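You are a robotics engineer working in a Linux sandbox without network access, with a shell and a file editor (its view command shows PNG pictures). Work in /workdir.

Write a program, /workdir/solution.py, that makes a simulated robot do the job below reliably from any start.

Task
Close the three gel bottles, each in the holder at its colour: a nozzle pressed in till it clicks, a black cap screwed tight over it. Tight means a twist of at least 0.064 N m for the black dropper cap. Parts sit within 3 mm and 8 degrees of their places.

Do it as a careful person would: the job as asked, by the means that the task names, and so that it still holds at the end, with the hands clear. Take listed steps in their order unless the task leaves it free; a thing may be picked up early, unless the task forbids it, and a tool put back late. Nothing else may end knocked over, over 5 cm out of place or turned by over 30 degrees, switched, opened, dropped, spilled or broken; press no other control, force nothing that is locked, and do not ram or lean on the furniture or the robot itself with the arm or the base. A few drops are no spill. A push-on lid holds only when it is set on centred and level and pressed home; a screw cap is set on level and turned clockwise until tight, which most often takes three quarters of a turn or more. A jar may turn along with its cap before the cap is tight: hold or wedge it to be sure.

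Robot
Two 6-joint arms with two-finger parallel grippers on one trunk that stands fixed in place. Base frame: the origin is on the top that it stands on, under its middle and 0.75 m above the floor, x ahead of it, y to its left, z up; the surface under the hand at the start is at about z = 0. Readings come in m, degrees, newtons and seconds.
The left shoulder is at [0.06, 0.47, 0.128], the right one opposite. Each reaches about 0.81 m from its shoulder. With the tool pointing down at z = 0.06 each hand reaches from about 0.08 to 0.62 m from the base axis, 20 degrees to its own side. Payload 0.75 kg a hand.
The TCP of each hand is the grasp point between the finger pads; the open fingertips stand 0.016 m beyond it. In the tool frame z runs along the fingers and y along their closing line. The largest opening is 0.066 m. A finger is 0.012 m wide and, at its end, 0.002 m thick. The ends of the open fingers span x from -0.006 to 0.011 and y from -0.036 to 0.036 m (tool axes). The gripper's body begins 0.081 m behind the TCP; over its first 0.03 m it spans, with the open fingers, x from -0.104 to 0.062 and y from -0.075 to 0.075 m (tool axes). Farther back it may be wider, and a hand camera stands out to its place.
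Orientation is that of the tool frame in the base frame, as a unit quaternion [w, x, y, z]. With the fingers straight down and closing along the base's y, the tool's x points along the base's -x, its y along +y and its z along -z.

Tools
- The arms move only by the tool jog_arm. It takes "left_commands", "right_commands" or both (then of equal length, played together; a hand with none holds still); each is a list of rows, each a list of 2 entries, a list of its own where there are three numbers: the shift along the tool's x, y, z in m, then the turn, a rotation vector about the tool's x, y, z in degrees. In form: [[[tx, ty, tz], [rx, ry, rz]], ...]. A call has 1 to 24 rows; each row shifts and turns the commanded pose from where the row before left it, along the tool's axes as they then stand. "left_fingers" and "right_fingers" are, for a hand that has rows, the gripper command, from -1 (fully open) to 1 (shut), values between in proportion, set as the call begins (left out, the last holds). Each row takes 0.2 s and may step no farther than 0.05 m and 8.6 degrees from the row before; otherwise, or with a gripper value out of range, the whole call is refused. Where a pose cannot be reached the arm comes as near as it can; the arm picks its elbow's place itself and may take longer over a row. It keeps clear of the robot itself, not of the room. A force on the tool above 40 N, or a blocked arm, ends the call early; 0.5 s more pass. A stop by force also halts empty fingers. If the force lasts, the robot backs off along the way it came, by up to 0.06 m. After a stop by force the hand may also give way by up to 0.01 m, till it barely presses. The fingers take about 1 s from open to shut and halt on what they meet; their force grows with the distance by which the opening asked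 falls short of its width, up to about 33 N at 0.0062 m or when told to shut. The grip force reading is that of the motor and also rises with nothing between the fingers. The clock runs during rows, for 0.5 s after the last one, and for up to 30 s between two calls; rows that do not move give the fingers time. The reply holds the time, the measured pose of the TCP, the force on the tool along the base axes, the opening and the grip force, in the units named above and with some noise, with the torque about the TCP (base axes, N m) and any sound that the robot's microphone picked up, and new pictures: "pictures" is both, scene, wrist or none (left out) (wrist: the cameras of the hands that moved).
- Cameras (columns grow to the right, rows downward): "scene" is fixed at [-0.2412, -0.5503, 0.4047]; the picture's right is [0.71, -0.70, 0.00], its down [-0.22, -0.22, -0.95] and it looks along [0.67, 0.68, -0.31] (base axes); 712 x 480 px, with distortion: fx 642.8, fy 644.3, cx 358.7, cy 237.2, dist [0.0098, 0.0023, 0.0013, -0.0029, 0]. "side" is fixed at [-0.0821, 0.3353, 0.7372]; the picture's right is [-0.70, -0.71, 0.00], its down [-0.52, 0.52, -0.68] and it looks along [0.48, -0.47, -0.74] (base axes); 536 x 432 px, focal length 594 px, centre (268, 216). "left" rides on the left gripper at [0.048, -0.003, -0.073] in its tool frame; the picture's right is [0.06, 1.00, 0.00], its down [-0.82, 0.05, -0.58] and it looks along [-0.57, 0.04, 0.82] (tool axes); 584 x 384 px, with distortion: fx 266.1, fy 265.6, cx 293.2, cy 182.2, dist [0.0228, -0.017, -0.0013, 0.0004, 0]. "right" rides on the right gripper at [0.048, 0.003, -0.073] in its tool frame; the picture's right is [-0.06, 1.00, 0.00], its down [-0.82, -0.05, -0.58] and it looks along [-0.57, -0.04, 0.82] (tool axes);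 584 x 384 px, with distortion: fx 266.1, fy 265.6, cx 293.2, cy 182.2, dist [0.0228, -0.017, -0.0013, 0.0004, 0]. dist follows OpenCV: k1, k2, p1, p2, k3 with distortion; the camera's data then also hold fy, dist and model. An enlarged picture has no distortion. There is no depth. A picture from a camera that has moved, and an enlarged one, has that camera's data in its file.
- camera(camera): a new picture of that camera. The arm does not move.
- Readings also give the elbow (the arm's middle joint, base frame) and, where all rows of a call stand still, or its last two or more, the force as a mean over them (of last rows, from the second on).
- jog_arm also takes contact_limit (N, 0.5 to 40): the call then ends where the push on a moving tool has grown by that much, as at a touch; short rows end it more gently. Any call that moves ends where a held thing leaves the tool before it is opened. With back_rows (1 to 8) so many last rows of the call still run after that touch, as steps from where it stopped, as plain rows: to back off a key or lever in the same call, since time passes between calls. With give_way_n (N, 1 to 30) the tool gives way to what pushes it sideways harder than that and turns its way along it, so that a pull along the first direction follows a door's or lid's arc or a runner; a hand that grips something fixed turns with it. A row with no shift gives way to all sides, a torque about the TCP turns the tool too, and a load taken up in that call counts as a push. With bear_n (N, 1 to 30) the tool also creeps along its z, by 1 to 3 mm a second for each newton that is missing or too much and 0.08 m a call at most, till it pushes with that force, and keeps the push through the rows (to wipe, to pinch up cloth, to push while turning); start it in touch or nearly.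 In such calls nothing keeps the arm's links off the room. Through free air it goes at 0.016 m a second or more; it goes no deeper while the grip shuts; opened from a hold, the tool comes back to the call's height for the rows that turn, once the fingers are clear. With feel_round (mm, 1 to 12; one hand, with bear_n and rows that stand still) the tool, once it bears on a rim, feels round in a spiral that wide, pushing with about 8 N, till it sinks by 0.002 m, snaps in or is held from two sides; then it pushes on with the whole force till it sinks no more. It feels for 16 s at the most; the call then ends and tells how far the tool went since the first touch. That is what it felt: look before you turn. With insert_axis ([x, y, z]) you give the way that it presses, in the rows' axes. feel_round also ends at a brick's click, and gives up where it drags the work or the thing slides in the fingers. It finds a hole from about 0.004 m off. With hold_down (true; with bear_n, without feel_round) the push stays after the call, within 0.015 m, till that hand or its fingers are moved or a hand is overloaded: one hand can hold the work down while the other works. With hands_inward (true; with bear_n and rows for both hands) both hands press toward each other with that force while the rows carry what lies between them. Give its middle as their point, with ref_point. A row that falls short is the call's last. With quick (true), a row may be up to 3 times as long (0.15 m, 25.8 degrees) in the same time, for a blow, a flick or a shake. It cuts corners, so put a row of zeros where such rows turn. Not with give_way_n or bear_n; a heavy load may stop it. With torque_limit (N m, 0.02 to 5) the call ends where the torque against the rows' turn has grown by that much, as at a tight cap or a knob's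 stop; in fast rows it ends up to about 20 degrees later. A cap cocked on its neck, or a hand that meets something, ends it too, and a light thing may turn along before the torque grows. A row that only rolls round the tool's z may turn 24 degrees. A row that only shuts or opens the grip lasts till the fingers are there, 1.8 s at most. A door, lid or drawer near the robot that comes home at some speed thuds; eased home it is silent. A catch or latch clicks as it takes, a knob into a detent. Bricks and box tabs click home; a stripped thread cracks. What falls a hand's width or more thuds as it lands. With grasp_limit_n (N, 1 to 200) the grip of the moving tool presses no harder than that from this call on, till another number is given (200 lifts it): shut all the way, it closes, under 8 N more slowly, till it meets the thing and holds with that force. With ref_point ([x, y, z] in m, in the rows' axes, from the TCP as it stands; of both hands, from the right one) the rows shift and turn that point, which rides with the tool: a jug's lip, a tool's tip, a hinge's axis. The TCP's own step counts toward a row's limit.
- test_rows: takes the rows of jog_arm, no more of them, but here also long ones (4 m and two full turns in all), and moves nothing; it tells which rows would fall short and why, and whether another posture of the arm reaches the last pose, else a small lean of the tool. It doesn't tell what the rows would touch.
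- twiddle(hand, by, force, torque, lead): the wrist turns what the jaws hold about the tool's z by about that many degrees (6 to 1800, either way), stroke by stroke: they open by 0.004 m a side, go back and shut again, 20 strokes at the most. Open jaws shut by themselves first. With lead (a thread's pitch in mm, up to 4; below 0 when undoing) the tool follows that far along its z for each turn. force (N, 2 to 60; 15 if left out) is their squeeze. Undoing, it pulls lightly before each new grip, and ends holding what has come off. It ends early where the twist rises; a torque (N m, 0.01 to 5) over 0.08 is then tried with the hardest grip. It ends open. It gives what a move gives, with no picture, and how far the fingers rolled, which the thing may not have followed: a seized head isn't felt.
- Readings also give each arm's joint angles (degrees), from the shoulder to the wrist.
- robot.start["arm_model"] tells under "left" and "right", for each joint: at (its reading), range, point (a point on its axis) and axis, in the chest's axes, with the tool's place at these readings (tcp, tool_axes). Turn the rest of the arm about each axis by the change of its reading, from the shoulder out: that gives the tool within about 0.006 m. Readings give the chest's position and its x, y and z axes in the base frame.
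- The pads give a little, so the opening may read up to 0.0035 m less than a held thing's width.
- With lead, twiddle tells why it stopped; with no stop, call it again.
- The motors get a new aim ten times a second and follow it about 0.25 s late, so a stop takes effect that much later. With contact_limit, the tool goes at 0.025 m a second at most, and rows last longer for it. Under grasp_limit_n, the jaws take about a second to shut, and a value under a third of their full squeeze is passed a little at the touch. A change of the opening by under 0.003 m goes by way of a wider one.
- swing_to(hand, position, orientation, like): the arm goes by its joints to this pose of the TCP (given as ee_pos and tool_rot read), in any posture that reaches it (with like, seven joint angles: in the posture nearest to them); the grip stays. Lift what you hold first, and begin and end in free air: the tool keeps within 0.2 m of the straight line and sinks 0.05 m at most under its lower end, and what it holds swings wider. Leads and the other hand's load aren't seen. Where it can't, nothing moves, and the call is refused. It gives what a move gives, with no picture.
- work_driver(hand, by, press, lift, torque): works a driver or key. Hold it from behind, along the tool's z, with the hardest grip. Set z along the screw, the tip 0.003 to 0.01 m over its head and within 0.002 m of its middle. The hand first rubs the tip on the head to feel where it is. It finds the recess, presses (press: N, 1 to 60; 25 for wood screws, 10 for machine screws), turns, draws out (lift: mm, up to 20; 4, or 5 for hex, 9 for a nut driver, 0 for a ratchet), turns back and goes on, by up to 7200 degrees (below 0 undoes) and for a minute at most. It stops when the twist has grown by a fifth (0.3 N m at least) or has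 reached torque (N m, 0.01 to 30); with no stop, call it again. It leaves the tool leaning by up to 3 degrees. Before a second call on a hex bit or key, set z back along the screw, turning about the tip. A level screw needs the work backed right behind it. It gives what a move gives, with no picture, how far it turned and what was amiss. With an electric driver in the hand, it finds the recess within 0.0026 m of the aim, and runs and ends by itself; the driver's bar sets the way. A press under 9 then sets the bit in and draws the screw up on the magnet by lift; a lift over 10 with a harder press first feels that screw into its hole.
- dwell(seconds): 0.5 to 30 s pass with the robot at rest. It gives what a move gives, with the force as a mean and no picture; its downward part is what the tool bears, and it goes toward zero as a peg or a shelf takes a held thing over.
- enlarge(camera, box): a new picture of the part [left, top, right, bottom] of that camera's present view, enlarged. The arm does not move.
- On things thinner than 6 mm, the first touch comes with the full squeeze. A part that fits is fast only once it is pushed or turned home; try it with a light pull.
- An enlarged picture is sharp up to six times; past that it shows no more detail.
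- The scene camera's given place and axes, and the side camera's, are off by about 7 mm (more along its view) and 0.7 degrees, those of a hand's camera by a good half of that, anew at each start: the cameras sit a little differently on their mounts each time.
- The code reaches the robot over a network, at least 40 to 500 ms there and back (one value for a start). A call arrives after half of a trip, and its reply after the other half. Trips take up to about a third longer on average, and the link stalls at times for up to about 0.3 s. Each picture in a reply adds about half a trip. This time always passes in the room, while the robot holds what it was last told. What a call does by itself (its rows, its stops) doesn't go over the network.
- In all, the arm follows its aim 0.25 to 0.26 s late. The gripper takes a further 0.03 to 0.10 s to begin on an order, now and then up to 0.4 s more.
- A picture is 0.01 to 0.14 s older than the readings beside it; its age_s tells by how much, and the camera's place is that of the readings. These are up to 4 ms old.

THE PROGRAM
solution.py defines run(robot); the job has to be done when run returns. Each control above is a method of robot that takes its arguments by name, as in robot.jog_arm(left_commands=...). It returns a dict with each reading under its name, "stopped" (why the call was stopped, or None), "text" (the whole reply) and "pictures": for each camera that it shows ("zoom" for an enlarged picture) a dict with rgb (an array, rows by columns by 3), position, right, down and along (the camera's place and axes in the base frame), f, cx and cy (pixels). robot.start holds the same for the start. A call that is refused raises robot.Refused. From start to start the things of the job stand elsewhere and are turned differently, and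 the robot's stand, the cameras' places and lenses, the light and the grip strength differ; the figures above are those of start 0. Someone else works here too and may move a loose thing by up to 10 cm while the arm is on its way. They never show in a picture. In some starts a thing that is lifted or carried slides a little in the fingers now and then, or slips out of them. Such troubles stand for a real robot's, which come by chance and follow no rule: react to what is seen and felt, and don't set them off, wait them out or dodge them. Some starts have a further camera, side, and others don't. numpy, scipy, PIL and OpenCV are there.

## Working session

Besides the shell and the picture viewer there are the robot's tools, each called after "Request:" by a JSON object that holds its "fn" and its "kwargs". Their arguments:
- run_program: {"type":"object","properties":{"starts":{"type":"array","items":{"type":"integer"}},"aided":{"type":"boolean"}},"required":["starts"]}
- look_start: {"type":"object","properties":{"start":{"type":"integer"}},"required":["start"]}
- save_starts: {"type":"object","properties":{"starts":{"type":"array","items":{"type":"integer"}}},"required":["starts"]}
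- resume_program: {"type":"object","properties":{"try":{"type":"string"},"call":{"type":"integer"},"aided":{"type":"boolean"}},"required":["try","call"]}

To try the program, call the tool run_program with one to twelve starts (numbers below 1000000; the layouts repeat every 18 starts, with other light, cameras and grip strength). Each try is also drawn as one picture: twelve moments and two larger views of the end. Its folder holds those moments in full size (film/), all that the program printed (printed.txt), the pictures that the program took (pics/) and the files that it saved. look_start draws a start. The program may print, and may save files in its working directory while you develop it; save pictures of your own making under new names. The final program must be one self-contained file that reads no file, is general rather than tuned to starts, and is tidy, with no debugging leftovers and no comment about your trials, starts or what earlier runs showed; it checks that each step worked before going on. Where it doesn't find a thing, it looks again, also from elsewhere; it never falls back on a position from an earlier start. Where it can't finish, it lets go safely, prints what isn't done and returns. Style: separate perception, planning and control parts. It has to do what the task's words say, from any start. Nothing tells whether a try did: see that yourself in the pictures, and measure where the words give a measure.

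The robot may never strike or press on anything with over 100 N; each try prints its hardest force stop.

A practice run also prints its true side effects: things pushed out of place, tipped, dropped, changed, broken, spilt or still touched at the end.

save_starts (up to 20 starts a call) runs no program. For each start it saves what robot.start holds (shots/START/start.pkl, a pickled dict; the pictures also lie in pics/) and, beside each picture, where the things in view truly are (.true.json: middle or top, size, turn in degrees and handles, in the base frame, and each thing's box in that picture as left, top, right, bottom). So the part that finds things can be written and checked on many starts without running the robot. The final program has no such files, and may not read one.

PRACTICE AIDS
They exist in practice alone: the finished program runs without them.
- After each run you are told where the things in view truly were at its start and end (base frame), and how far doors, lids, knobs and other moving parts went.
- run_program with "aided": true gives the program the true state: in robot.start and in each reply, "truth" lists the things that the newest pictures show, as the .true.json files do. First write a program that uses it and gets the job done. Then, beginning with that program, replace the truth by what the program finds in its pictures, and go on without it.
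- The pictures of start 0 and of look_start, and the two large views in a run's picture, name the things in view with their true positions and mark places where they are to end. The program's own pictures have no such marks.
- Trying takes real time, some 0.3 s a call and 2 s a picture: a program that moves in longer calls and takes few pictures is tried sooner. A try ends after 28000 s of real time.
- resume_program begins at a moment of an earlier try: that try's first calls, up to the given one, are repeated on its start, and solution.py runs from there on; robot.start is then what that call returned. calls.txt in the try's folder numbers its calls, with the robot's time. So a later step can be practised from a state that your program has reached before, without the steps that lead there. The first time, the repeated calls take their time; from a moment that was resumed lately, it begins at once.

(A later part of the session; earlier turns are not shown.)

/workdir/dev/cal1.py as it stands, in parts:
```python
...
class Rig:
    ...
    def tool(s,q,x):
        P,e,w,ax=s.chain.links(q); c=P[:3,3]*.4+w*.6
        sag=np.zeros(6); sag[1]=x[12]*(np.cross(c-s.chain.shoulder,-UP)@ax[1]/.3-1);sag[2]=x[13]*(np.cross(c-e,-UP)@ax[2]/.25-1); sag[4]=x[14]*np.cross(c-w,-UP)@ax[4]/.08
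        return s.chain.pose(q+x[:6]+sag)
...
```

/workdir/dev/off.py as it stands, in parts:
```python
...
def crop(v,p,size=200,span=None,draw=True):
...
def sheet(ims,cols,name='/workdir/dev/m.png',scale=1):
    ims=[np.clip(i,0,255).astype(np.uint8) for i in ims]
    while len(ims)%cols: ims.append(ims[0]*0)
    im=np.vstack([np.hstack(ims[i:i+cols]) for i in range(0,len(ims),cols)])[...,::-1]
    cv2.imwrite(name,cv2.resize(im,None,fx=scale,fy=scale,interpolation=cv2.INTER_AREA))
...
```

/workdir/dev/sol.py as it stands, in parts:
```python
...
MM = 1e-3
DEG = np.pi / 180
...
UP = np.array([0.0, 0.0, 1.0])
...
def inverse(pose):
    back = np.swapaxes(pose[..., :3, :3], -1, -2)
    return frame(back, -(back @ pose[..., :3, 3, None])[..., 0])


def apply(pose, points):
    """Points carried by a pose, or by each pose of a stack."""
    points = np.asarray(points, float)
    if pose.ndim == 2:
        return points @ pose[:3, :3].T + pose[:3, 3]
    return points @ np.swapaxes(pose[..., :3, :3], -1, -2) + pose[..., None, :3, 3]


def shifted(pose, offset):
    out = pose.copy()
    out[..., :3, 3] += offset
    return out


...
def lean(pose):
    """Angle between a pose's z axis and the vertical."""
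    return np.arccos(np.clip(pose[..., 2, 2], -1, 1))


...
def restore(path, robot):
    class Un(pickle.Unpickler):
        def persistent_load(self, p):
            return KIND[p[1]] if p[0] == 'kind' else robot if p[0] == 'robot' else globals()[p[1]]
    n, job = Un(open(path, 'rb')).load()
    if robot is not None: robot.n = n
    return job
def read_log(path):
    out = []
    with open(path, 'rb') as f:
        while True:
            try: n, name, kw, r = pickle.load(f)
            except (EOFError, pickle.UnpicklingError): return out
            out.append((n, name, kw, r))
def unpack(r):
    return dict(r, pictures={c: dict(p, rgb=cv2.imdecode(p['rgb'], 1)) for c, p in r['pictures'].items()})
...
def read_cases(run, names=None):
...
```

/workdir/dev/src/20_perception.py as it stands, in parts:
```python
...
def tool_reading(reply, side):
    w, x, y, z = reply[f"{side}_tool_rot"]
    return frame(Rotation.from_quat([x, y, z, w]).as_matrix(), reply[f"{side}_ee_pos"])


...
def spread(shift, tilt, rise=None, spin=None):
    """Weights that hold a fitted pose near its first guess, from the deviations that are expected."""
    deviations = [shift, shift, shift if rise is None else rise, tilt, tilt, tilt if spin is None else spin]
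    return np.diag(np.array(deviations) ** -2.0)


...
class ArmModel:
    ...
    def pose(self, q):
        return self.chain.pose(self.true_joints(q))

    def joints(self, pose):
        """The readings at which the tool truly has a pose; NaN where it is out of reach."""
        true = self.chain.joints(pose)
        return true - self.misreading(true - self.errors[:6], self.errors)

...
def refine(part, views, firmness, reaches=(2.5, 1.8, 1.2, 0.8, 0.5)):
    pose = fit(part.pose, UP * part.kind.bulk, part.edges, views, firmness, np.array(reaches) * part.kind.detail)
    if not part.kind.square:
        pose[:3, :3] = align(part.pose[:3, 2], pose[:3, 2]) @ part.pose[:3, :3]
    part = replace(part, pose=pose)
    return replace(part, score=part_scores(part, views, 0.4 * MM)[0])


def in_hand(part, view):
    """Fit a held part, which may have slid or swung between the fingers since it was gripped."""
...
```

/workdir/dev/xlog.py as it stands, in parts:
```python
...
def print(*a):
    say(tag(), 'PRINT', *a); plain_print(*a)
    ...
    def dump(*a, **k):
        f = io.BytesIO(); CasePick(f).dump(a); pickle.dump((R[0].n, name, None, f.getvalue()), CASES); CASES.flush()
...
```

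```bash
cd /workdir && cat > dev/t.py <<'E'
from off import *
ims=[]
for n,name,a,T in read_cases('runs/019_start916',['in_hand']):
    if n in (441,443,575,263,265):
        part,view=a; out=in_hand(part,view)
        print(n,out.score,(inverse(view.tool)@out.pose)[:3,3]*1000)
        for dz in range(-2,9,2):
            p=replace(out,pose=shifted(out.pose,view.tool[:3,2]*dz*MM)); p=refine(p,[view],spread(1*MM,2*DEG),(0.9,0.7,0.5)); print('   ',dz,round(p.score,2),((inverse(view.tool)@p.pose)[:3,3]*1000).round(1),(lean(p.pose)/DEG).round(1))
        ims.append(crop(view,out,380,0.035))
sheet(ims,3)
E
OMP_NUM_THREADS=1 python3 dev/t.py
```

```text
263 0.8993421893157661 [-0.3   0.08 22.66]
    -2 0.9 [-0.2  0.1 22.4] 1.1
    0 0.9 [-0.2  0.1 22.5] 1.1
    2 0.9 [-0.3  0.1 22.8] 1.0
    4 0.74 [-1.4 -0.2 25.7] 3.0
    6 0.51 [-2.2 -0.5 27.9] 4.5
    8 0.35 [ 0.2  0.7 30.1] 2.1
265 0.878742699087231 [-0.69  0.51 22.92]
    -2 0.53 [ 0.  -0.  22.6] 4.1
    0 0.89 [-0.8  0.7 23.1] 1.1
    2 0.89 [-0.8  0.7 23.4] 1.3
    4 0.48 [-1.9  0.2 27. ] 1.6
    6 0.34 [-2.7  0.  28.9] 3.7
    8 0.3 [ 0.   1.4 29.9] 2.0
441 0.719859308749128 [-0.28  0.3  21.39]
    -2 0.79 [-0.2  0.2 21.5] 1.4
    0 0.86 [-0.2  0.2 21.3] 2.3
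    2 0.67 [-1.   0.  23.6] 4.0
    4 0.54 [-1.6 -0.2 25.3] 5.7
    6 0.53 [-2.5 -0.4 28.1] 7.2
    8 0.42 [-2.7 -0.5 29.5] 6.6
443 0.7252406805263517 [ 0.47  0.08 21.88]
    -2 0.72 [ 0.7  0.  21.1] 0.9
    0 0.73 [ 0.4  0.1 22.1] 1.7
    2 0.87 [-0.2  0.5 23.6] 2.9
    4 0.64 [-1.3  0.3 26.6] 1.3
    6 0.32 [-1.8  0.1 28.1] 0.8
    8 0.16 [-0.6 -0.5 31.3] 1.5
575 0.8942016346597552 [-0.36  0.13 22.23]
    -2 0.89 [-0.2  0.1 21.6] 1.7
    0 0.89 [-0.3  0.2 22.1] 1.3
    2 0.81 [-0.8  0.  23.3] 2.9
    4 0.63 [-1.8 -0.3 26.3] 3.6
    6 0.48 [-2.3 -0.4 27.9] 4.5
    8 0.4 [ 0.9  0.9 29.4] 1.1
```

View /workdir/dev/m.png

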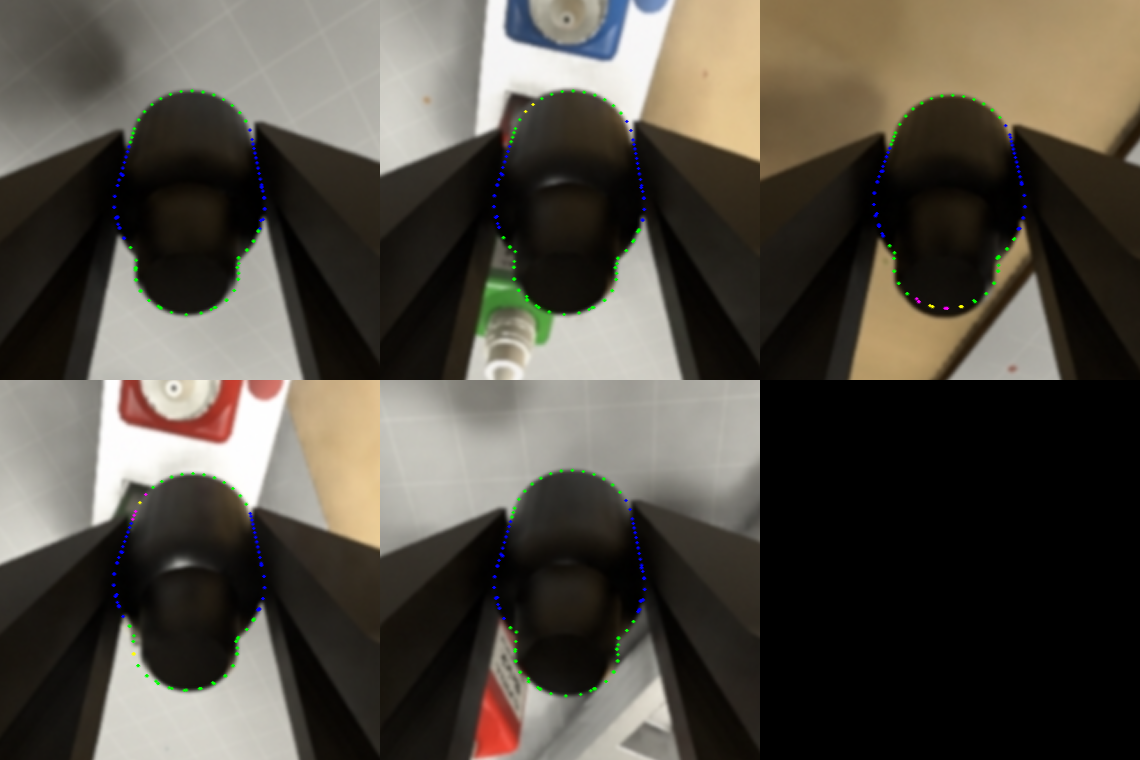

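```bash
cd /workdir && cat > dev/t.py <<'E'
from off import *
L=read_log('runs/019_start916/log.pkl')
job=restore('runs/019_start916/ck_429.pkl',None); M=job.models['right']
ims=[]
for n,name,kw,r in L:
    if 425<=n<=560 and r.get('pictures') and 'right' in r['pictures']:
        q=M.chain.joints(tool_reading(r,'right')); P=M.pose(q)
        print(n,'age',r['pictures']['right'].get('age_s'),'tool',(P[:3,3]*1000).round(1),'op',r['right_opening'])
        for t in r['truth']:
            if 'centre' in t and any(k in t['name'] for k in ('cap','bottle','holder','nozzle')): print('      ',t['name'],np.round(np.array(t['centre'])*1000,1),'in tool',(apply(inverse(P),t['centre'])*1000).round(1) if 'cap' in t['name'] else '',{k:t[k] for k in t if k in('tilt','yaw')})
        ims.append(unpack(r)['pictures']['right']['rgb'])
sheet(ims[:12],3,scale=.7)
E
OMP_NUM_THREADS=1 python3 dev/t.py | head -120
```

```text
425 age 0.035 tool [168.2 -63.5 103.1] op 0.0382
       bottle holder [200.  -9.  22.] in tool  {'yaw': -126.0, 'tilt': 0}
       green gel bottle [240.  40.  53.] in tool  {'yaw': -36.0, 'tilt': 0}
       red gel bottle [204. -11.  53.] in tool  {'yaw': -36.0, 'tilt': 0}
       blue gel bottle [168. -62.  53.] in tool  {'yaw': -38.0, 'tilt': 0}
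       dropper nozzle [240.  40.  98.] in tool  {'yaw': -142.0, 'tilt': 0}
       dropper nozzle [167. -62.  98.] in tool  {'yaw': 34.0, 'tilt': 1}
       dropper nozzle [204. -11.  98.] in tool  {'yaw': -71.0, 'tilt': 0}
       black dropper cap [168. -62.  99.] in tool [ 1.2 -0.9  4.1] {'yaw': 130.0, 'tilt': 0}
       black dropper cap [ 268. -310.   22.] in tool [-153.7  216.8   81.7] {'yaw': -15.0, 'tilt': 0}
       black dropper cap [ 457. -137.   12.] in tool [ 93.8 283.2  90.1] {'yaw': -94.0, 'tilt': 90}
432 age 0.025 tool [ 269.6 -315.    79.3] op 0.0661
       bottle holder [200.  -9.  22.] in tool  {'yaw': -126.0, 'tilt': 0}
       green gel bottle [240.  40.  53.] in tool  {'yaw': -36.0, 'tilt': 0}
       red gel bottle [204. -11.  53.] in tool  {'yaw': -36.0, 'tilt': 0}
       blue gel bottle [168. -62.  53.] in tool  {'yaw': -38.0, 'tilt': 0}
       dropper nozzle [240.  40.  98.] in tool  {'yaw': -142.0, 'tilt': 0}
       dropper nozzle [167. -62.  98.] in tool  {'yaw': 34.0, 'tilt': 1}
       dropper nozzle [204. -11.  98.] in tool  {'yaw': -71.0, 'tilt': 0}
       black dropper cap [168. -62.  99.] in tool [-40.5 269.6 -20. ] {'yaw': 130.0, 'tilt': 0}
       black dropper cap [ 268. -310.   22.] in tool [-1.5  5.1 57.3] {'yaw': -15.0, 'tilt': 0}
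       black dropper cap [ 457. -137.   12.] in tool [-252.2   58.5   65.6] {'yaw': -94.0, 'tilt': 90}
441 age 0.019 tool [ 267.9 -312.    79. ] op 0.0249
       bottle holder [200.  -9.  22.] in tool  {'yaw': -126.0, 'tilt': 0}
       green gel bottle [240.  40.  53.] in tool  {'yaw': -36.0, 'tilt': 0}
       red gel bottle [204. -11.  53.] in tool  {'yaw': -36.0, 'tilt': 0}
       blue gel bottle [168. -62.  53.] in tool  {'yaw': -38.0, 'tilt': 0}
       dropper nozzle [240.  40.  98.] in tool  {'yaw': -142.0, 'tilt': 0}
       dropper nozzle [167. -62.  98.] in tool  {'yaw': 34.0, 'tilt': 1}
       dropper nozzle [204. -11.  98.] in tool  {'yaw': -71.0, 'tilt': 0}
       black dropper cap [168. -62.  99.] in tool [-40.5 266.  -22. ] {'yaw': 130.0, 'tilt': 0}
       black dropper cap [ 267. -311.   77.] in tool [0.3 1.3 2. ] {'yaw': -15.0, 'tilt': 0}
       black dropper cap [ 457. -137.   12.] in tool [-251.9   55.5   65.8] {'yaw': -94.0, 'tilt': 90}
443 age 0.046 tool [212.4  15.5 145.1] op 0.0244
       bottle holder [200.  -9.  22.] in tool  {'yaw': -126.0, 'tilt': 0}
       green gel bottle [240.  40.  53.] in tool  {'yaw': -36.0, 'tilt': 0}
       red gel bottle [204. -11.  53.] in tool  {'yaw': -36.0, 'tilt': 0}
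       blue gel bottle [168. -62.  53.] in tool  {'yaw': -38.0, 'tilt': 0}
       dropper nozzle [240.  40.  98.] in tool  {'yaw': -142.0, 'tilt': 0}
       dropper nozzle [167. -62.  98.] in tool  {'yaw': 34.0, 'tilt': 1}
       dropper nozzle [204. -11.  98.] in tool  {'yaw': -71.0, 'tilt': 0}
       black dropper cap [168. -62.  99.] in tool [84.3 13.9 52.9] {'yaw': 130.0, 'tilt': 0}
       black dropper cap [213.  18. 139.] in tool [-3.   0.4  5.9] {'yaw': 33.0, 'tilt': 6}
       black dropper cap [ 457. -137.   12.] in tool [  44.5 -282.7  137.4] {'yaw': -94.0, 'tilt': 90}
533 age 0.028 tool [210.3 -15.3 211.1] op 0.0242
       bottle holder [201.  -9.  22.] in tool  {'yaw': -126.0, 'tilt': 0}
       green gel bottle [240.  40.  53.] in tool  {'yaw': -36.0, 'tilt': 0}
       red gel bottle [209. -12. 153.] in tool  {'yaw': -30.0, 'tilt': 2}
       blue gel bottle [168. -62.  53.] in tool  {'yaw': -38.0, 'tilt': 0}
       dropper nozzle [240.  40.  98.] in tool  {'yaw': -142.0, 'tilt': 0}
       dropper nozzle [168. -62.  98.] in tool  {'yaw': 34.0, 'tilt': 1}
       dropper nozzle [210. -13. 198.] in tool  {'yaw': -65.0, 'tilt': 2}
       black dropper cap [168. -62.  99.] in tool [ 56.   29.1 112. ] {'yaw': 131.0, 'tilt': 0}
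       black dropper cap [210. -13. 205.] in tool [-2.1  0.9  6.1] {'yaw': 40.0, 'tilt': 2}
       black dropper cap [ 457. -137.   12.] in tool [  52.8 -269.2  200.2] {'yaw': -94.0, 'tilt': 90}
535 age 0.016 tool [299.9 -65.3 174.3] op 0.0242
       bottle holder [201.  -9.  22.] in tool  {'yaw': -126.0, 'tilt': 0}
       green gel bottle [240.  40.  53.] in tool  {'yaw': -36.0, 'tilt': 0}
       red gel bottle [278. -44. 125.] in tool  {'yaw': 33.0, 'tilt': 30}
       blue gel bottle [168. -62.  53.] in tool  {'yaw': -38.0, 'tilt': 0}
       dropper nozzle [240.  40.  98.] in tool  {'yaw': -142.0, 'tilt': 0}
       dropper nozzle [168. -62.  98.] in tool  {'yaw': 34.0, 'tilt': 1}
       dropper nozzle [296. -59. 164.] in tool  {'yaw': 0.0, 'tilt': 31}
       black dropper cap [168. -62.  99.] in tool [-45.3  90.4 113.4] {'yaw': 131.0, 'tilt': 0}
       black dropper cap [298. -61. 169.] in tool [-1.2 -1.7  6.7] {'yaw': 96.0, 'tilt': 30}
       black dropper cap [ 457. -137.   12.] in tool [221.1 -60.7  59.7] {'yaw': -94.0, 'tilt': 90}
538 age 0.018 tool [138.9  33.4 199.9] op 0.0242
       bottle holder [201.  -9.  22.] in tool  {'yaw': -126.0, 'tilt': 0}
       green gel bottle [240.  40.  53.] in tool  {'yaw': -36.0, 'tilt': 0}
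       red gel bottle [155.  33. 144.] in tool  {'yaw': -119.0, 'tilt': 16}
       blue gel bottle [168. -62.  53.] in tool  {'yaw': -38.0, 'tilt': 0}
       dropper nozzle [240.  40.  98.] in tool  {'yaw': -142.0, 'tilt': 0}
       dropper nozzle [168. -62.  98.] in tool  {'yaw': 34.0, 'tilt': 1}
       dropper nozzle [142.  35. 187.] in tool  {'yaw': -153.0, 'tilt': 16}
       black dropper cap [168. -62.  99.] in tool [-24.6 -85.  110.9] {'yaw': 131.0, 'tilt': 0}
       black dropper cap [141.  35. 193.] in tool [0.2 2.1 7.1] {'yaw': -51.0, 'tilt': 16}
       black dropper cap [ 457. -137.   12.] in tool [-290.1  -83.1  272.9] {'yaw': -94.0, 'tilt': 90}
540 age 0.042 tool [132.5 -68.7 175.8] op 0.0242
       bottle holder [201.  -9.  22.] in tool  {'yaw': -126.0, 'tilt': 0}
       green gel bottle [240.  40.  53.] in tool  {'yaw': -36.0, 'tilt': 0}
       red gel bottle [152. -46. 125.] in tool  {'yaw': -57.0, 'tilt': 31}
       blue gel bottle [169. -63.  54.] in tool  {'yaw': -35.0, 'tilt': 4}
       dropper nozzle [240.  40.  98.] in tool  {'yaw': -142.0, 'tilt': 0}
       dropper nozzle [171. -66.  99.] in tool  {'yaw': 36.0, 'tilt': 4}
       dropper nozzle [137. -63. 164.] in tool  {'yaw': -90.0, 'tilt': 31}
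       black dropper cap [171. -66. 100.] in tool [ 12.8 -25.5  80.2] {'yaw': 133.0, 'tilt': 4}
       black dropper cap [135. -66. 169.] in tool [0.2 0.1 7.8] {'yaw': 6.0, 'tilt': 31}
       black dropper cap [ 457. -137.   12.] in tool [ -74.5 -278.2  232.1] {'yaw': -94.0, 'tilt': 90}
546 age 0.018 tool [201.7 -12.5 212.3] op 0.0239
       bottle holder [201.  -9.  22.] in tool  {'yaw': -125.0, 'tilt': 0}
       green gel bottle [241.  39.  53.] in tool  {'yaw': -35.0, 'tilt': 0}
       red gel bottle [280. -59.  47.] in tool  {'yaw': -77.0, 'tilt': 0}
       blue gel bottle [169. -62.  53.] in tool  {'yaw': -35.0, 'tilt': 0}
       dropper nozzle [241.  39.  98.] in tool  {'yaw': -142.0, 'tilt': 0}
       dropper nozzle [169. -62.  98.] in tool  {'yaw': 36.0, 'tilt': 1}
       dropper nozzle [280. -59.  92.] in tool  {'yaw': -112.0, 'tilt': 0}
       black dropper cap [169. -62.  99.] in tool [ 58.9   4.2 113.4] {'yaw': 133.0, 'tilt': 0}
       black dropper cap [202. -10. 223.] in tool [ -2.3   0.9 -10.7] {'yaw': 24.0, 'tilt': 4}
       black dropper cap [ 457. -137.   12.] in tool [ -18.5 -283.   200.9] {'yaw': -93.0, 'tilt': 90}
548 age 0.042 tool [274.4 -82.8 174.8] op 0.0239
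       bottle holder [201.  -9.  22.] in tool  {'yaw': -125.0, 'tilt': 0}
       green gel bottle [241.  39.  53.] in tool  {'yaw': -35.0, 'tilt': 0}
       red gel bottle [280. -59.  47.] in tool  {'yaw': -77.0, 'tilt': 0}
       blue gel bottle [169. -62.  53.] in tool  {'yaw': -35.0, 'tilt': 0}
       dropper nozzle [241.  39.  98.] in tool  {'yaw': -142.0, 'tilt': 0}
       dropper nozzle [169. -62.  98.] in tool  {'yaw': 36.0, 'tilt': 1}
       dropper nozzle [280. -59.  92.] in tool  {'yaw': -112.0, 'tilt': 0}
       black dropper cap [169. -62.  99.] in tool [-23.4  80.4 101.4] {'yaw': 133.0, 'tilt': 0}
       black dropper cap [277. -86. 185.] in tool [ -1.5  -0.5 -10.9] {'yaw': 81.0, 'tilt': 26}
       black dropper cap [ 457. -137.   12.] in tool [ 201.3 -131.1   71.2] {'yaw': -93.0, 'tilt': 90}
550 age 0.04 tool [160.6 -88.4 174.2] op 0.0239
       bottle holder [201.  -9.  22.] in tool  {'yaw': -125.0, 'tilt': 0}
       green gel bottle [241.  39.  53.] in tool  {'yaw': -35.0, 'tilt': 0}
       red gel bottle [280. -59.  47.] in tool  {'yaw': -77.0, 'tilt': 0}
       blue gel bottle [169. -62.  53.] in tool  {'yaw': -35.0, 'tilt': 0}
       dropper nozzle [241.  39.  98.] in tool  {'yaw': -142.0, 'tilt': 0}
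       dropper nozzle [169. -62.  98.] in tool  {'yaw': 36.0, 'tilt': 1}
       dropper nozzle [280. -59.  92.] in tool  {'yaw': -112.0, 'tilt': 0}
       black dropper cap [169. -62.  99.] in tool [14.1  5.8 78.7] {'yaw': 133.0, 'tilt': 0}
       black dropper cap [157. -92. 183.] in tool [ -0.1   1.3 -10. ] {'yaw': 21.0, 'tilt': 26}
```

View /workdir/dev/m.png

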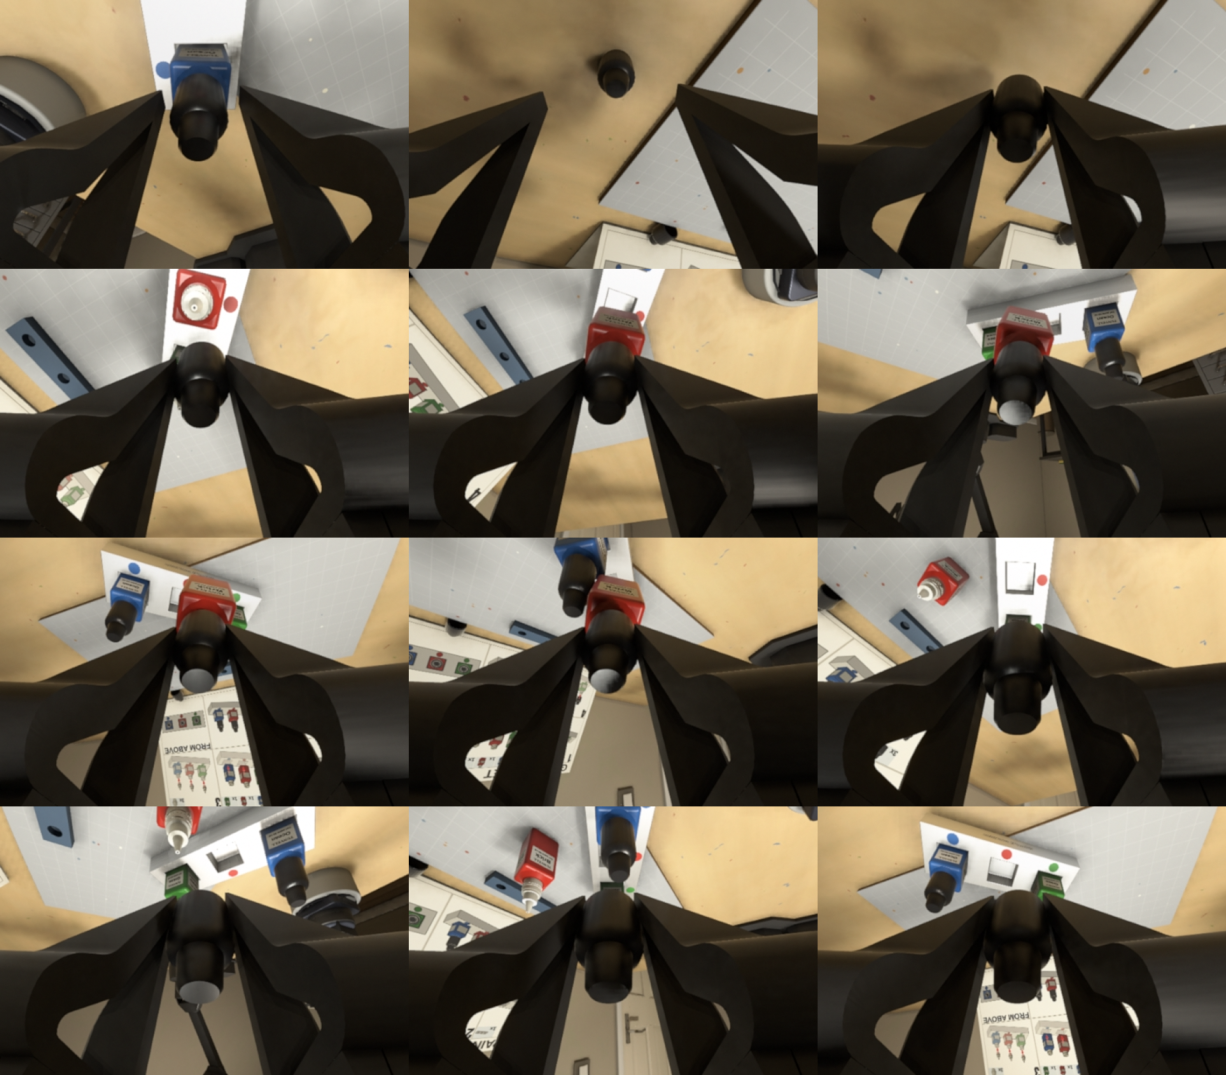

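```bash
cd /workdir && grep -nE "PRINT|DONE|PUT|PICK|!!|review|closer|Traceback" runs/019_start913/log.txt | cut -c1-200 | head -70
```

```text
3:  43    123 review 20 red bottle [ 91. 180.  39.] lean 0 sc 0.87; green bottle [326.  96.  39.] lean 0 sc 0.76; blue bottle [218. 236.  39.] lean 0 sc 0.90; cap [ 200. -207.   26.] lean 0 sc 0.98; c
5:  43    123 PICK green bottle [326.  96.  39.] lean 0 sc 0.76 left slant 0 cost 0.1 last
22:  72    208 DONE [0, 1, 0]
24:  72    208 PICK red bottle [ 91. 180.  39.] lean 0 sc 0.87 left slant 0 cost 0.2 last
41: 100    262 DONE [1, 1, 0]
43: 100    262 PICK blue bottle [218. 236.  39.] lean 0 sc 0.90 left slant 0 cost 0.4 last
48: 112    291   !! left stopped in row 19 (left hand): the held thing left the tool; the commanded pose is now the measured one None
49: 112    291 PRINT Looking again: the left arm stopped: stopped in row 19 (left hand): the held thing left the tool; the commanded pose is now the measured one.
52: 126    328 review 4  missing [('bottle', 'blue', 1)] cpu 88
53: 126    328 PRINT Looking again: a bottle is missing.
56: 156    430 review 14 blue bottle [228. -14.  28.] lean 93 sc 0.55 missing [] cpu 102
57: 162    458 closer [ 0.3 -3.2  1.6 -7.1  0.  -2.6] blue bottle [229. -16.  29.] lean 93 sc 0.66
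58: 162    458 PRINT Looking again: there is no way to grip a bottle.
61: 193    549 review 14  missing [] cpu 112
62: 199    568 closer [-55.8   0.2  -3.   -9.6  10.  179.1] blue bottle [233. -16.  30.] lean 87 sc 0.61
63: 199    568 PRINT Looking again: there is no way to grip a bottle.
66: 234    673 review 16  missing [] cpu 123
67: 240    692 closer [-1.7  0.7 -2.3  1.5 -1.9  0.4] blue bottle [231. -15.  28.] lean 85 sc 0.67
68: 240    692 PRINT Looking again: there is no way to grip a bottle.
71: 271    783 review 14  missing [] cpu 134
72: 277    802 closer [-0.   0.6 -0.6  2.7 -1.1 -0.7] blue bottle [231. -15.  28.] lean 84 sc 0.65
73: 277    802 PRINT Looking again: there is no way to grip a bottle.
76: 308    893 review 14  missing [] cpu 145
77: 314    912 closer [ 0.2 -0.1  0.2 -1.1 -0.4 -0.2] blue bottle [231. -15.  29.] lean 84 sc 0.68
78: 314    912 PRINT Looking again: there is no way to grip a bottle.
81: 349   1016 review 16  missing [] cpu 155
82: 355   1035 closer [-0.3 -0.5  0.2 -1.6  1.4  1. ] blue bottle [231. -15.  28.] lean 85 sc 0.63
83: 355   1035 PRINT Looking again: there is no way to grip a bottle.
86: 386   1126 review 14  missing [] cpu 165
87: 392   1144 closer [ 0.1  0.7 -0.5  1.6 -1.  -1. ] blue bottle [231. -15.  28.] lean 84 sc 0.66
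88: 392   1144 PRINT Looking again: there is no way to grip a bottle.
91: 423   1235 review 14  missing [] cpu 175
92: 429   1254 closer [ 0.1 -1.2  0.6 -2.1 -0.2  0.8] blue bottle [231. -16.  29.] lean 84 sc 0.73
93: 429   1254 PRINT Looking again: there is no way to grip a bottle.
96: 464   1353 review 16  missing [] cpu 182
98: 464   1353 PICK nozzle [235. -44.  22.] lean 0 sc 0.74 right slant -15 cost 2.4 to [ 240. -120.    9.] lean 0
102: 471   1375 PRINT Looking again: the nozzle is not firmly between the fingers.
105: 514   1489 review 18 nozzle [225. -66.  18.] lean 103 sc 0.80 missing [] cpu 202
107: 514   1489 PICK nozzle [316. -14.  22.] lean 0 sc 0.65 left slant 0 cost 0.2 last
124: 546   1567 DONE [2, 1, 0]
126: 546   1567 PICK nozzle [318.  38.  22.] lean 0 sc 0.68 left slant 0 cost 0.4 last
139: 573   1622   !! left None snap
141: 577   1629 DONE [2, 2, 0]
143: 577   1629 PICK cap [ 171. -163.   26.] lean 0 sc 0.93 right slant 0 cost 0.7 last
188: 747   1922 DONE [3, 2, 0]
190: 747   1922 PICK cap [ 200. -207.   26.] lean 0 sc 0.98 right slant 0 cost 1.1 last
227: 905   2194 DONE [3, 3, 0]
228: 907   2204 PRINT Not done: the blue bottle is not in the holder; the blue bottle has no nozzle clicked in; the blue bottle has no cap screwed tight.
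```

```bash
cd /workdir && sed -n 96,165p runs/019_start913/log.txt | cut -c1-200; cat runs/019_start913/printed.txt | tail -5
```

```text
 464   1353 review 16  missing [] cpu 182
checkpoint 464 call 464 clock 1353.3 cpu 185
 464   1353 PICK nozzle [235. -44.  22.] lean 0 sc 0.74 right slant -15 cost 2.4 to [ 240. -120.    9.] lean 0
 467   1368   confirm nozzle 1 [ 2.1  8.7 -0.   0.   0.  -0. ] 0.71
 470   1374   trim [0.4 0.5 0.5] -> [0.  0.2 0.6] calls 1
 471   1375   shut  op 0.2 F [1.4, 4.2, -0.6] 
 471   1375 PRINT Looking again: the nozzle is not firmly between the fingers.
 471   1375 RECOVER True [ 0.24 -0.04  0.02] None
 514   1489   holder True [-0.1  0.6  0.   0.   0.  -0.1] 0.84
 514   1489 review 18 nozzle [225. -66.  18.] lean 103 sc 0.80 missing [] cpu 202
checkpoint 514 call 514 clock 1489.4 cpu 203
 514   1489 PICK nozzle [316. -14.  22.] lean 0 sc 0.65 left slant 0 cost 0.2 last
 517   1513   confirm nozzle 1 [-1.   0.8  0.   0.   0.   0. ] 0.87
 526   1531   trim [-0.4 -0.5 -0.7] -> [ 0.3 -0.1  0.7] calls 7
 527   1532   shut  op 12.5 F [1.5, -3.3, -0.4] 
 529   1536   in_hand [-2.2  0.2  4.  -0.3  0.7 -0. ] 0.72 foot [ 0.6 -0.2 35. ] op 12.5
 531   1542   in_hand [-0.7  0.2  2.7 -0.1  0.6 -0. ] 0.68 foot [-0.4  0.2 37.8] op 12.5
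 531   1542   stack True [-0.4 -0.  -0.   0.   0.   0.1] vs pocket [-0.4 -0. ]
 531   1542   TRUE nozzle part [-2.3 -3.8 -5.3] seat [-3.5 -1.3 -0. ] rel(tool) [-2.6  0.6  5.3]
 534   1547   trim [-0.2  0.1 -0.4] -> [-0.1  0.2 -0.6] calls 1
 535   1549   lower 6.9 foot [-0.7  0.4  5.8] lean 1.1 op 12.5 F [-2.2, 9.7, -1.8] 
 536   1550   press 3.5 foot [-0.9  1.4  3.2] lean 1.5 op 12.5 F [-1.6, 1.6, 4.7] 
 537   1552   press 3.5 foot [-0.8  1.3  3. ] lean 1.5 op 12.6 F [0.8, -5.6, 10.1] 
 538   1554   press 9 foot [-0.5  1.9  2.8] lean 1.7 op 12.6 F [1.0, -8.1, 16.5] 
 539   1555   press 13 foot [-0.1  2.8  2.6] lean 1.8 op 12.6 F [-0.8, -1.4, 17.5] 
 540   1557   press 17 foot [0.4 3.  1.9] lean 1.9 op 12.6 F [0.2, -6.5, 22.1] 
 541   1558   press 21 foot [ 0.7  4.4 -0.7] lean 2.6 op 12.6 F [0.1, -6.8, 29.6] 
 542   1560   press 25 foot [ 0.9  4.8 -0.8] lean 2.8 op 12.6 F [-1.3, -5.9, 33.3] 
 546   1567 DONE [2, 1, 0]
checkpoint 546 call 546 clock 1566.6 cpu 206
 546   1567 PICK nozzle [318.  38.  22.] lean 0 sc 0.68 left slant 0 cost 0.4 last
 548   1573   confirm nozzle 1 [-0.6 -0.1  0.   0.   0.   0. ] 0.86
 554   1586   trim [ 1.9 -1.1  2.7] -> [ 0.4 -0.6 -0.2] calls 4
 555   1587   shut  op 12.5 F [3.9, -6.9, 0.8] 
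 557   1590   in_hand [ 0.3 -0.1  0.2  0.1  1.2 -0. ] 0.90 foot [ 2.6  0.1 30.3] op 12.5
 559   1596   in_hand [ 0.2 -0.1 -0.2  0.1 -0.3 -0. ] 0.85 foot [ 2.6  0.1 29.9] op 12.5
 559   1596   stack True [ 0.2 -0.5 -0.   0.   0.   1.7] vs pocket [ 0.2 -0.5]
 559   1596   TRUE nozzle part [-1.6 -1.7  1.1] seat [-2.  -1.8 -0. ] rel(tool) [-0.   0.4 -1.1]
 568   1614   trim [ 0.1  0.6 -0.9] -> [-0.1  0.4  0.6] calls 7
 569   1616   lower 8.1 foot [ 0.  -0.2  8. ] lean 0.7 op 12.5 F [-0.1, 1.8, 5.1] 
 570   1617   press 3.5 foot [-0.2  0.2  7.1] lean 0.6 op 12.5 F [0.0, -2.3, 7.9] 
 571   1619   press 3.5 foot [-0.3  0.3  6.6] lean 0.6 op 12.5 F [1.0, -2.9, 9.3] 
 572   1621   press 9 foot [-0.2  0.4  5.3] lean 0.8 op 12.5 F [-0.5, -1.8, 12.7] 
 573   1622   !! left None snap
 573   1622   press 13 foot [-0.2  1.1  1.3] lean 1.1 op 12.5 F [0.5, -5.0, 14.0] snap
 577   1629 DONE [2, 2, 0]
checkpoint 577 call 577 clock 1628.8 cpu 209
 577   1629 PICK cap [ 171. -163.   26.] lean 0 sc 0.93 right slant 0 cost 0.7 last
 580   1640   confirm cap 1 [ 0.5  1.2  0.   0.   0.  -0. ] 0.91
 584   1648   trim [-1.3  1.4  1.6] -> [0.6 0.2 0.2] calls 2
 585   1649   shut  op 24.2 F [-0.4, 0.4, -0.5] 
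 587   1652   in_hand [-0.2 -0.2 -0.9 -0.2 -1.1  0. ] 0.88 foot [-0.3  0.2 22.9] op 24.2
 589   1658   in_hand [-1.6 -0.2  1.1  0.  -1.6  0. ] 0.82 foot [-2.3 -0.1 23.8] op 24.2
 589   1658   stack True [ 0.2 -0.2 -0.   0.   0.   0.5] vs pocket [-0.3 -0.2]
 589   1658   TRUE cap part [-3.2 -0.8  1.3] seat [-3.3 -1.5 -0. ] rel(tool) [-0.7  0.1 -1.3]
 594   1668   trim [-0.6 -1.  -0.5] -> [ 0.5 -0.1 -0.1] calls 3
 595   1670   lower 7.4 foot [ 0.5  0.  14.3] lean 0.9 op 24.2 F [-0.3, -3.3, 6.3] 
 596   1671   press 3.5 foot [ 0.4 -0.5 13.2] lean 1.0 op 24.3 F [1.9, 7.4, 11.9] 
 597   1673   press 3.5 foot [ 0.3 -0.5 12.6] lean 1.0 op 24.2 F [1.8, 5.0, 12.4] 
 604   1686   trim [ 0.5  0.5 -2.8] -> [ 0.  -0.2 -0.2] calls 6
 605   1687   lower 7.4 foot [ 0.3 -1.2 12.8] lean 1.1 op 24.2 F [-3.3, -10.5, -2.2] 
 606   1689   press 3.5 foot [ 0.5 -0.9 12.8] lean 1.0 op 24.2 F [-0.5, -2.0, 7.5] 
 609   1694   trim [-0.6 -2.  -0.6] -> [ 0.2 -0.4  0.4] calls 2
 610   1695   lower 7.8 foot [ 0.6  1.2 13.2] lean 0.0 op 24.2 F [-1.2, -6.0, 0.7] 
 611   1697   press 3.5 foot [ 1.5  1.3 10.1] lean 0.4 op 24.2 F [-0.1, 0.6, 3.3] 
 612   1698   press 3.5 foot [0.7 0.3 5. ] lean 1.1 op 24.2 F [-0.3, -4.5, 0.7] 
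 613   1700   press 3.5 foot [0.7 0.6 4.9] lean 1.1 op 24.2 F [0.2, -1.3, 6.4] 
 614   1702   press 3 foot [0.8 0.6 4.8] lean 1.1 op 24.2 F [-1.6, -6.7, 5.7] 
 627   1723   press 3 foot [ 1.9 -1.8  4.3] lean 6.3 op 24.1 F [-1.5, -9.0, 4.7] 
 631   1729   stroke False 160 of 160 med 0.036 3 5 6 7 3 4 4 6 3 7 4 3 tilt 4.1
Looking again: there is no way to grip a bottle.
Looking again: there is no way to grip a bottle.
Looking again: there is no way to grip a bottle.
Looking again: the nozzle is not firmly between the fingers.
Not done: the blue bottle is not in the holder; the blue bottle has no nozzle clicked in; the blue bottle has no cap screwed tight.
```

```bash
cd /workdir && cat > dev/t.py <<'E'
from off import *
L=read_log('runs/019_start913/log.pkl')
ims=[]
for n,name,kw,r in L:
    if (514<=n<=550 or 156<n<163) and r.get('pictures'):
        print(n,[(t['name'][:12],np.round(np.array(t['centre'])*1000).tolist(),t.get('tilt')) for t in r['truth'] if 'centre' in t and ('nozzle' in t['name'] or 'blue' in t['name'])])
        ims+= [p['rgb'] for p in unpack(r)['pictures'].values()]
sheet(ims[:12],3,scale=.8)
E
OMP_NUM_THREADS=1 python3 dev/t.py | head -120
```

```text
158 [('blue gel bot', [241.0, -13.0, 28.0], 86), ('dropper nozz', [320.0, 41.0, 25.0], 0), ('dropper nozz', [318.0, -11.0, 25.0], 0), ('dropper nozz', [227.0, -66.0, 17.0], 102)]
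160 [('blue gel bot', [241.0, -13.0, 28.0], 86), ('dropper nozz', [320.0, 41.0, 25.0], 0), ('dropper nozz', [318.0, -11.0, 25.0], 0), ('dropper nozz', [227.0, -66.0, 17.0], 102)]
162 [('blue gel bot', [241.0, -13.0, 28.0], 86), ('dropper nozz', [320.0, 41.0, 25.0], 0), ('dropper nozz', [318.0, -11.0, 25.0], 0), ('dropper nozz', [227.0, -66.0, 17.0], 102)]
514 [('blue gel bot', [241.0, -8.0, 28.0], 86), ('dropper nozz', [320.0, 41.0, 25.0], 0), ('dropper nozz', [318.0, -11.0, 25.0], 0), ('dropper nozz', [227.0, -66.0, 17.0], 102)]
517 [('blue gel bot', [241.0, -8.0, 28.0], 86), ('dropper nozz', [320.0, 41.0, 25.0], 0), ('dropper nozz', [318.0, -11.0, 25.0], 0), ('dropper nozz', [227.0, -66.0, 17.0], 102), ('blue paintin', [222.0, -677.0, 44.0], None)]
529 [('blue gel bot', [241.0, -8.0, 28.0], 86), ('dropper nozz', [320.0, 41.0, 25.0], 0), ('dropper nozz', [317.0, -9.0, 82.0], 2), ('dropper nozz', [227.0, -66.0, 17.0], 102), ('blue paintin', [222.0, -677.0, 44.0], None)]
531 [('blue gel bot', [241.0, -8.0, 28.0], 86), ('dropper nozz', [320.0, 41.0, 25.0], 0), ('dropper nozz', [165.0, -20.0, 142.0], 2), ('dropper nozz', [227.0, -66.0, 17.0], 102), ('blue paintin', [222.0, -677.0, 44.0], None)]
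548 [('blue gel bot', [241.0, -8.0, 28.0], 86), ('dropper nozz', [320.0, 41.0, 25.0], 0), ('dropper nozz', [159.0, 8.0, 107.0], 0), ('dropper nozz', [228.0, -66.0, 17.0], 102), ('blue paintin', [222.0, -677.0, 44.0], None)]
```

View /workdir/dev/m.png

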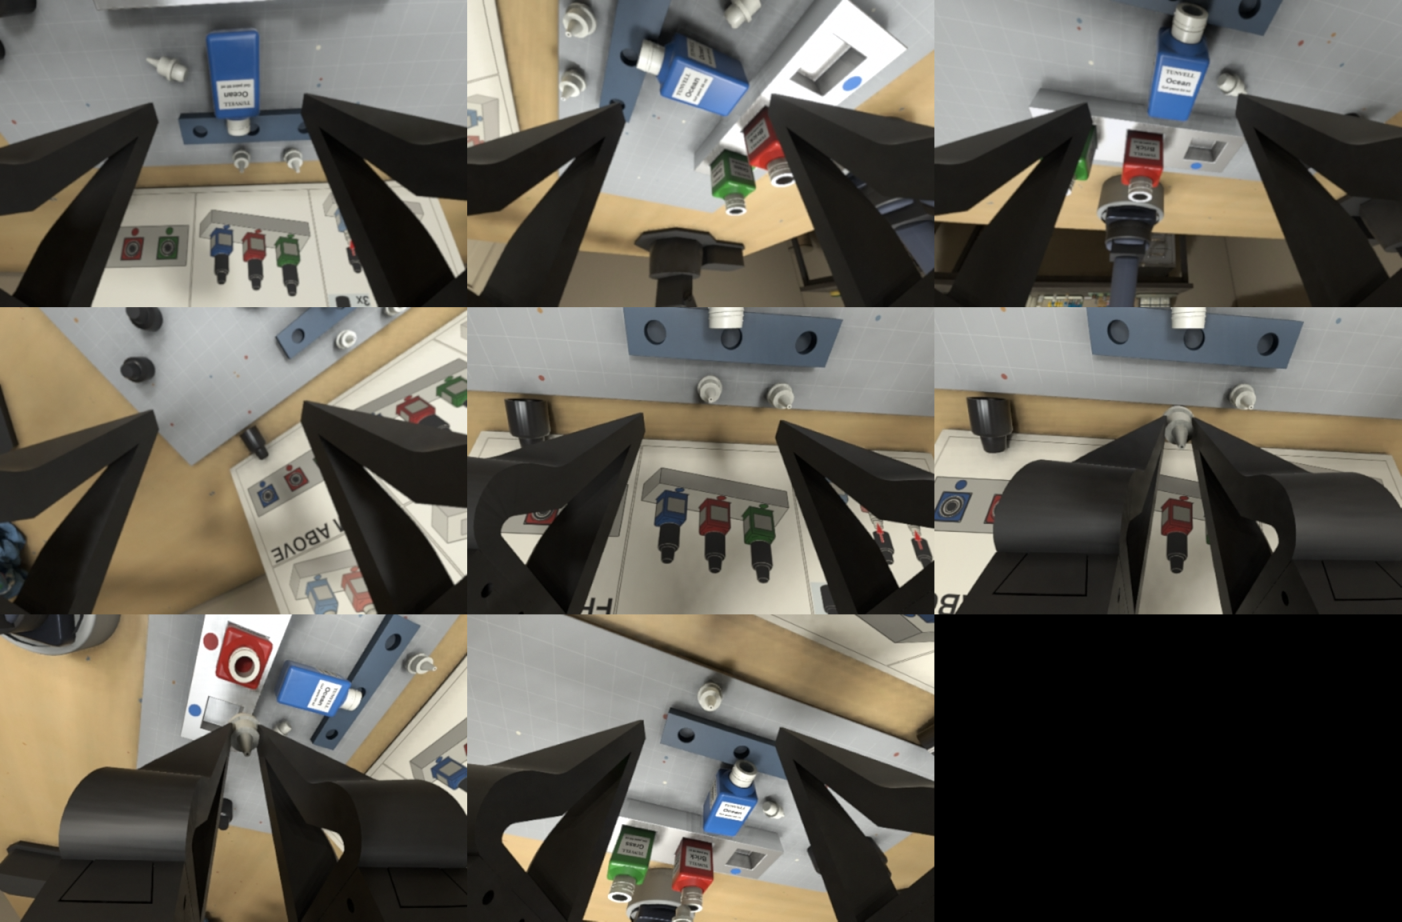

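```bash
cd /workdir && cat > dev/t_hand.py <<'E'
from off import *
out=[]
for run in sorted(glob.glob('runs/01[5-9]_*')):
    if not os.path.exists(run+'/cases.pkl'): continue
    for n,name,(part,view),T in read_cases(run,['in_hand']):
        c=apply(part.pose,UP*part.kind.length/2); T=[t for t in T or [] if part.kind.name in t['name'] and 'holder' not in t['name'] and 'centre' in t]
        if not T: continue
        t=min(T,key=lambda t:np.linalg.norm(t['centre']-c))
        view.image=np.uint8(view.image.round().clip(0,255)) if 0 else view.image.astype(np.float16)
        out.append((run[-12:],n,part.kind.name,part.colour,part.pose,view,np.array(t['centre']),t['tilt']))
pickle.dump(out,open('dev/hand.pkl','wb')); print(len(out))
E
OMP_NUM_THREADS=1 python3 dev/t_hand.py; ls -la dev/hand.pkl; nproc; free -g | head -2
for r in runs/01[5-9]_*; do echo $r snaps $(grep -c '!! .*snap' $r/log.txt) lowers $(grep -c ' lower ' $r/log.txt) done $(grep -c DONE $r/log.txt) $(grep -E "lower |DONE" $r/log.txt | awk '{printf "%s", ($3=="DONE")?"|":"l"}'); done
```

```text
361
-rw-r--r-- 1 agent agent 567178997 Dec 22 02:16 dev/hand.pkl
2
               total        used        free      shared  buff/cache   available
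Mem:               3           0           1           0           1           3
runs/015_start361 snaps 0 lowers 0 done 0
runs/015_start363 snaps 0 lowers 0 done 0
runs/015_start367 snaps 0 lowers 0 done 0
runs/015_start370 snaps 0 lowers 0 done 0
runs/015_start371 snaps 0 lowers 0 done 0
runs/015_start374 snaps 0 lowers 0 done 0
runs/016_start367 snaps 2 lowers 7 done 7 l|l|l|l|l|l|l|
runs/016_start370 snaps 2 lowers 8 done 7 l|l|l|l|l|ll|l|
runs/016_start371 snaps 1 lowers 7 done 4 l|l|ll|ll|l
runs/017_start720 snaps 3 lowers 10 done 9 l|l|l|l|l|l|ll|l|l|
runs/017_start723 snaps 3 lowers 9 done 9 l|l|l|l|l|l|l|l|l|
runs/017_start727 snaps 3 lowers 11 done 9 l|lll|l|l|l|l|l|l|l|
runs/017_start730 snaps 3 lowers 9 done 9 l|l|l|l|l|l|l|l|l|
runs/017_start731 snaps 0 lowers 0 done 0
runs/017_start734 snaps 0 lowers 0 done 0
runs/019_start901 snaps 3 lowers 11 done 9 l|ll|ll|l|l|l|l|l|l|
runs/019_start902 snaps 3 lowers 9 done 9 l|l|l|l|l|l|l|l|l|
runs/019_start904 snaps 3 lowers 9 done 9 l|l|l|l|l|l|l|l|l|
runs/019_start905 snaps 3 lowers 9 done 9 l|l|l|l|l|l|l|l|l|
runs/019_start906 snaps 3 lowers 9 done 9 l|l|l|l|l|l|l|l|l|
runs/019_start908 snaps 2 lowers 7 done 6 l|ll|l|l|l|l|
runs/019_start909 snaps 2 lowers 7 done 6 l|ll|l|l|l|l|
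runs/019_start912 snaps 2 lowers 8 done 6 l|l|l|l|lll|l|
runs/019_start913 snaps 1 lowers 8 done 6 l|l|l|l|lll|l|
runs/019_start914 snaps 3 lowers 9 done 9 l|l|l|l|l|l|l|l|l|
runs/019_start915 snaps 3 lowers 9 done 9 l|l|l|l|l|l|l|l|l|
runs/019_start916 snaps 3 lowers 16 done 7 l|ll|l|l|l|l|ll|lllllll
```

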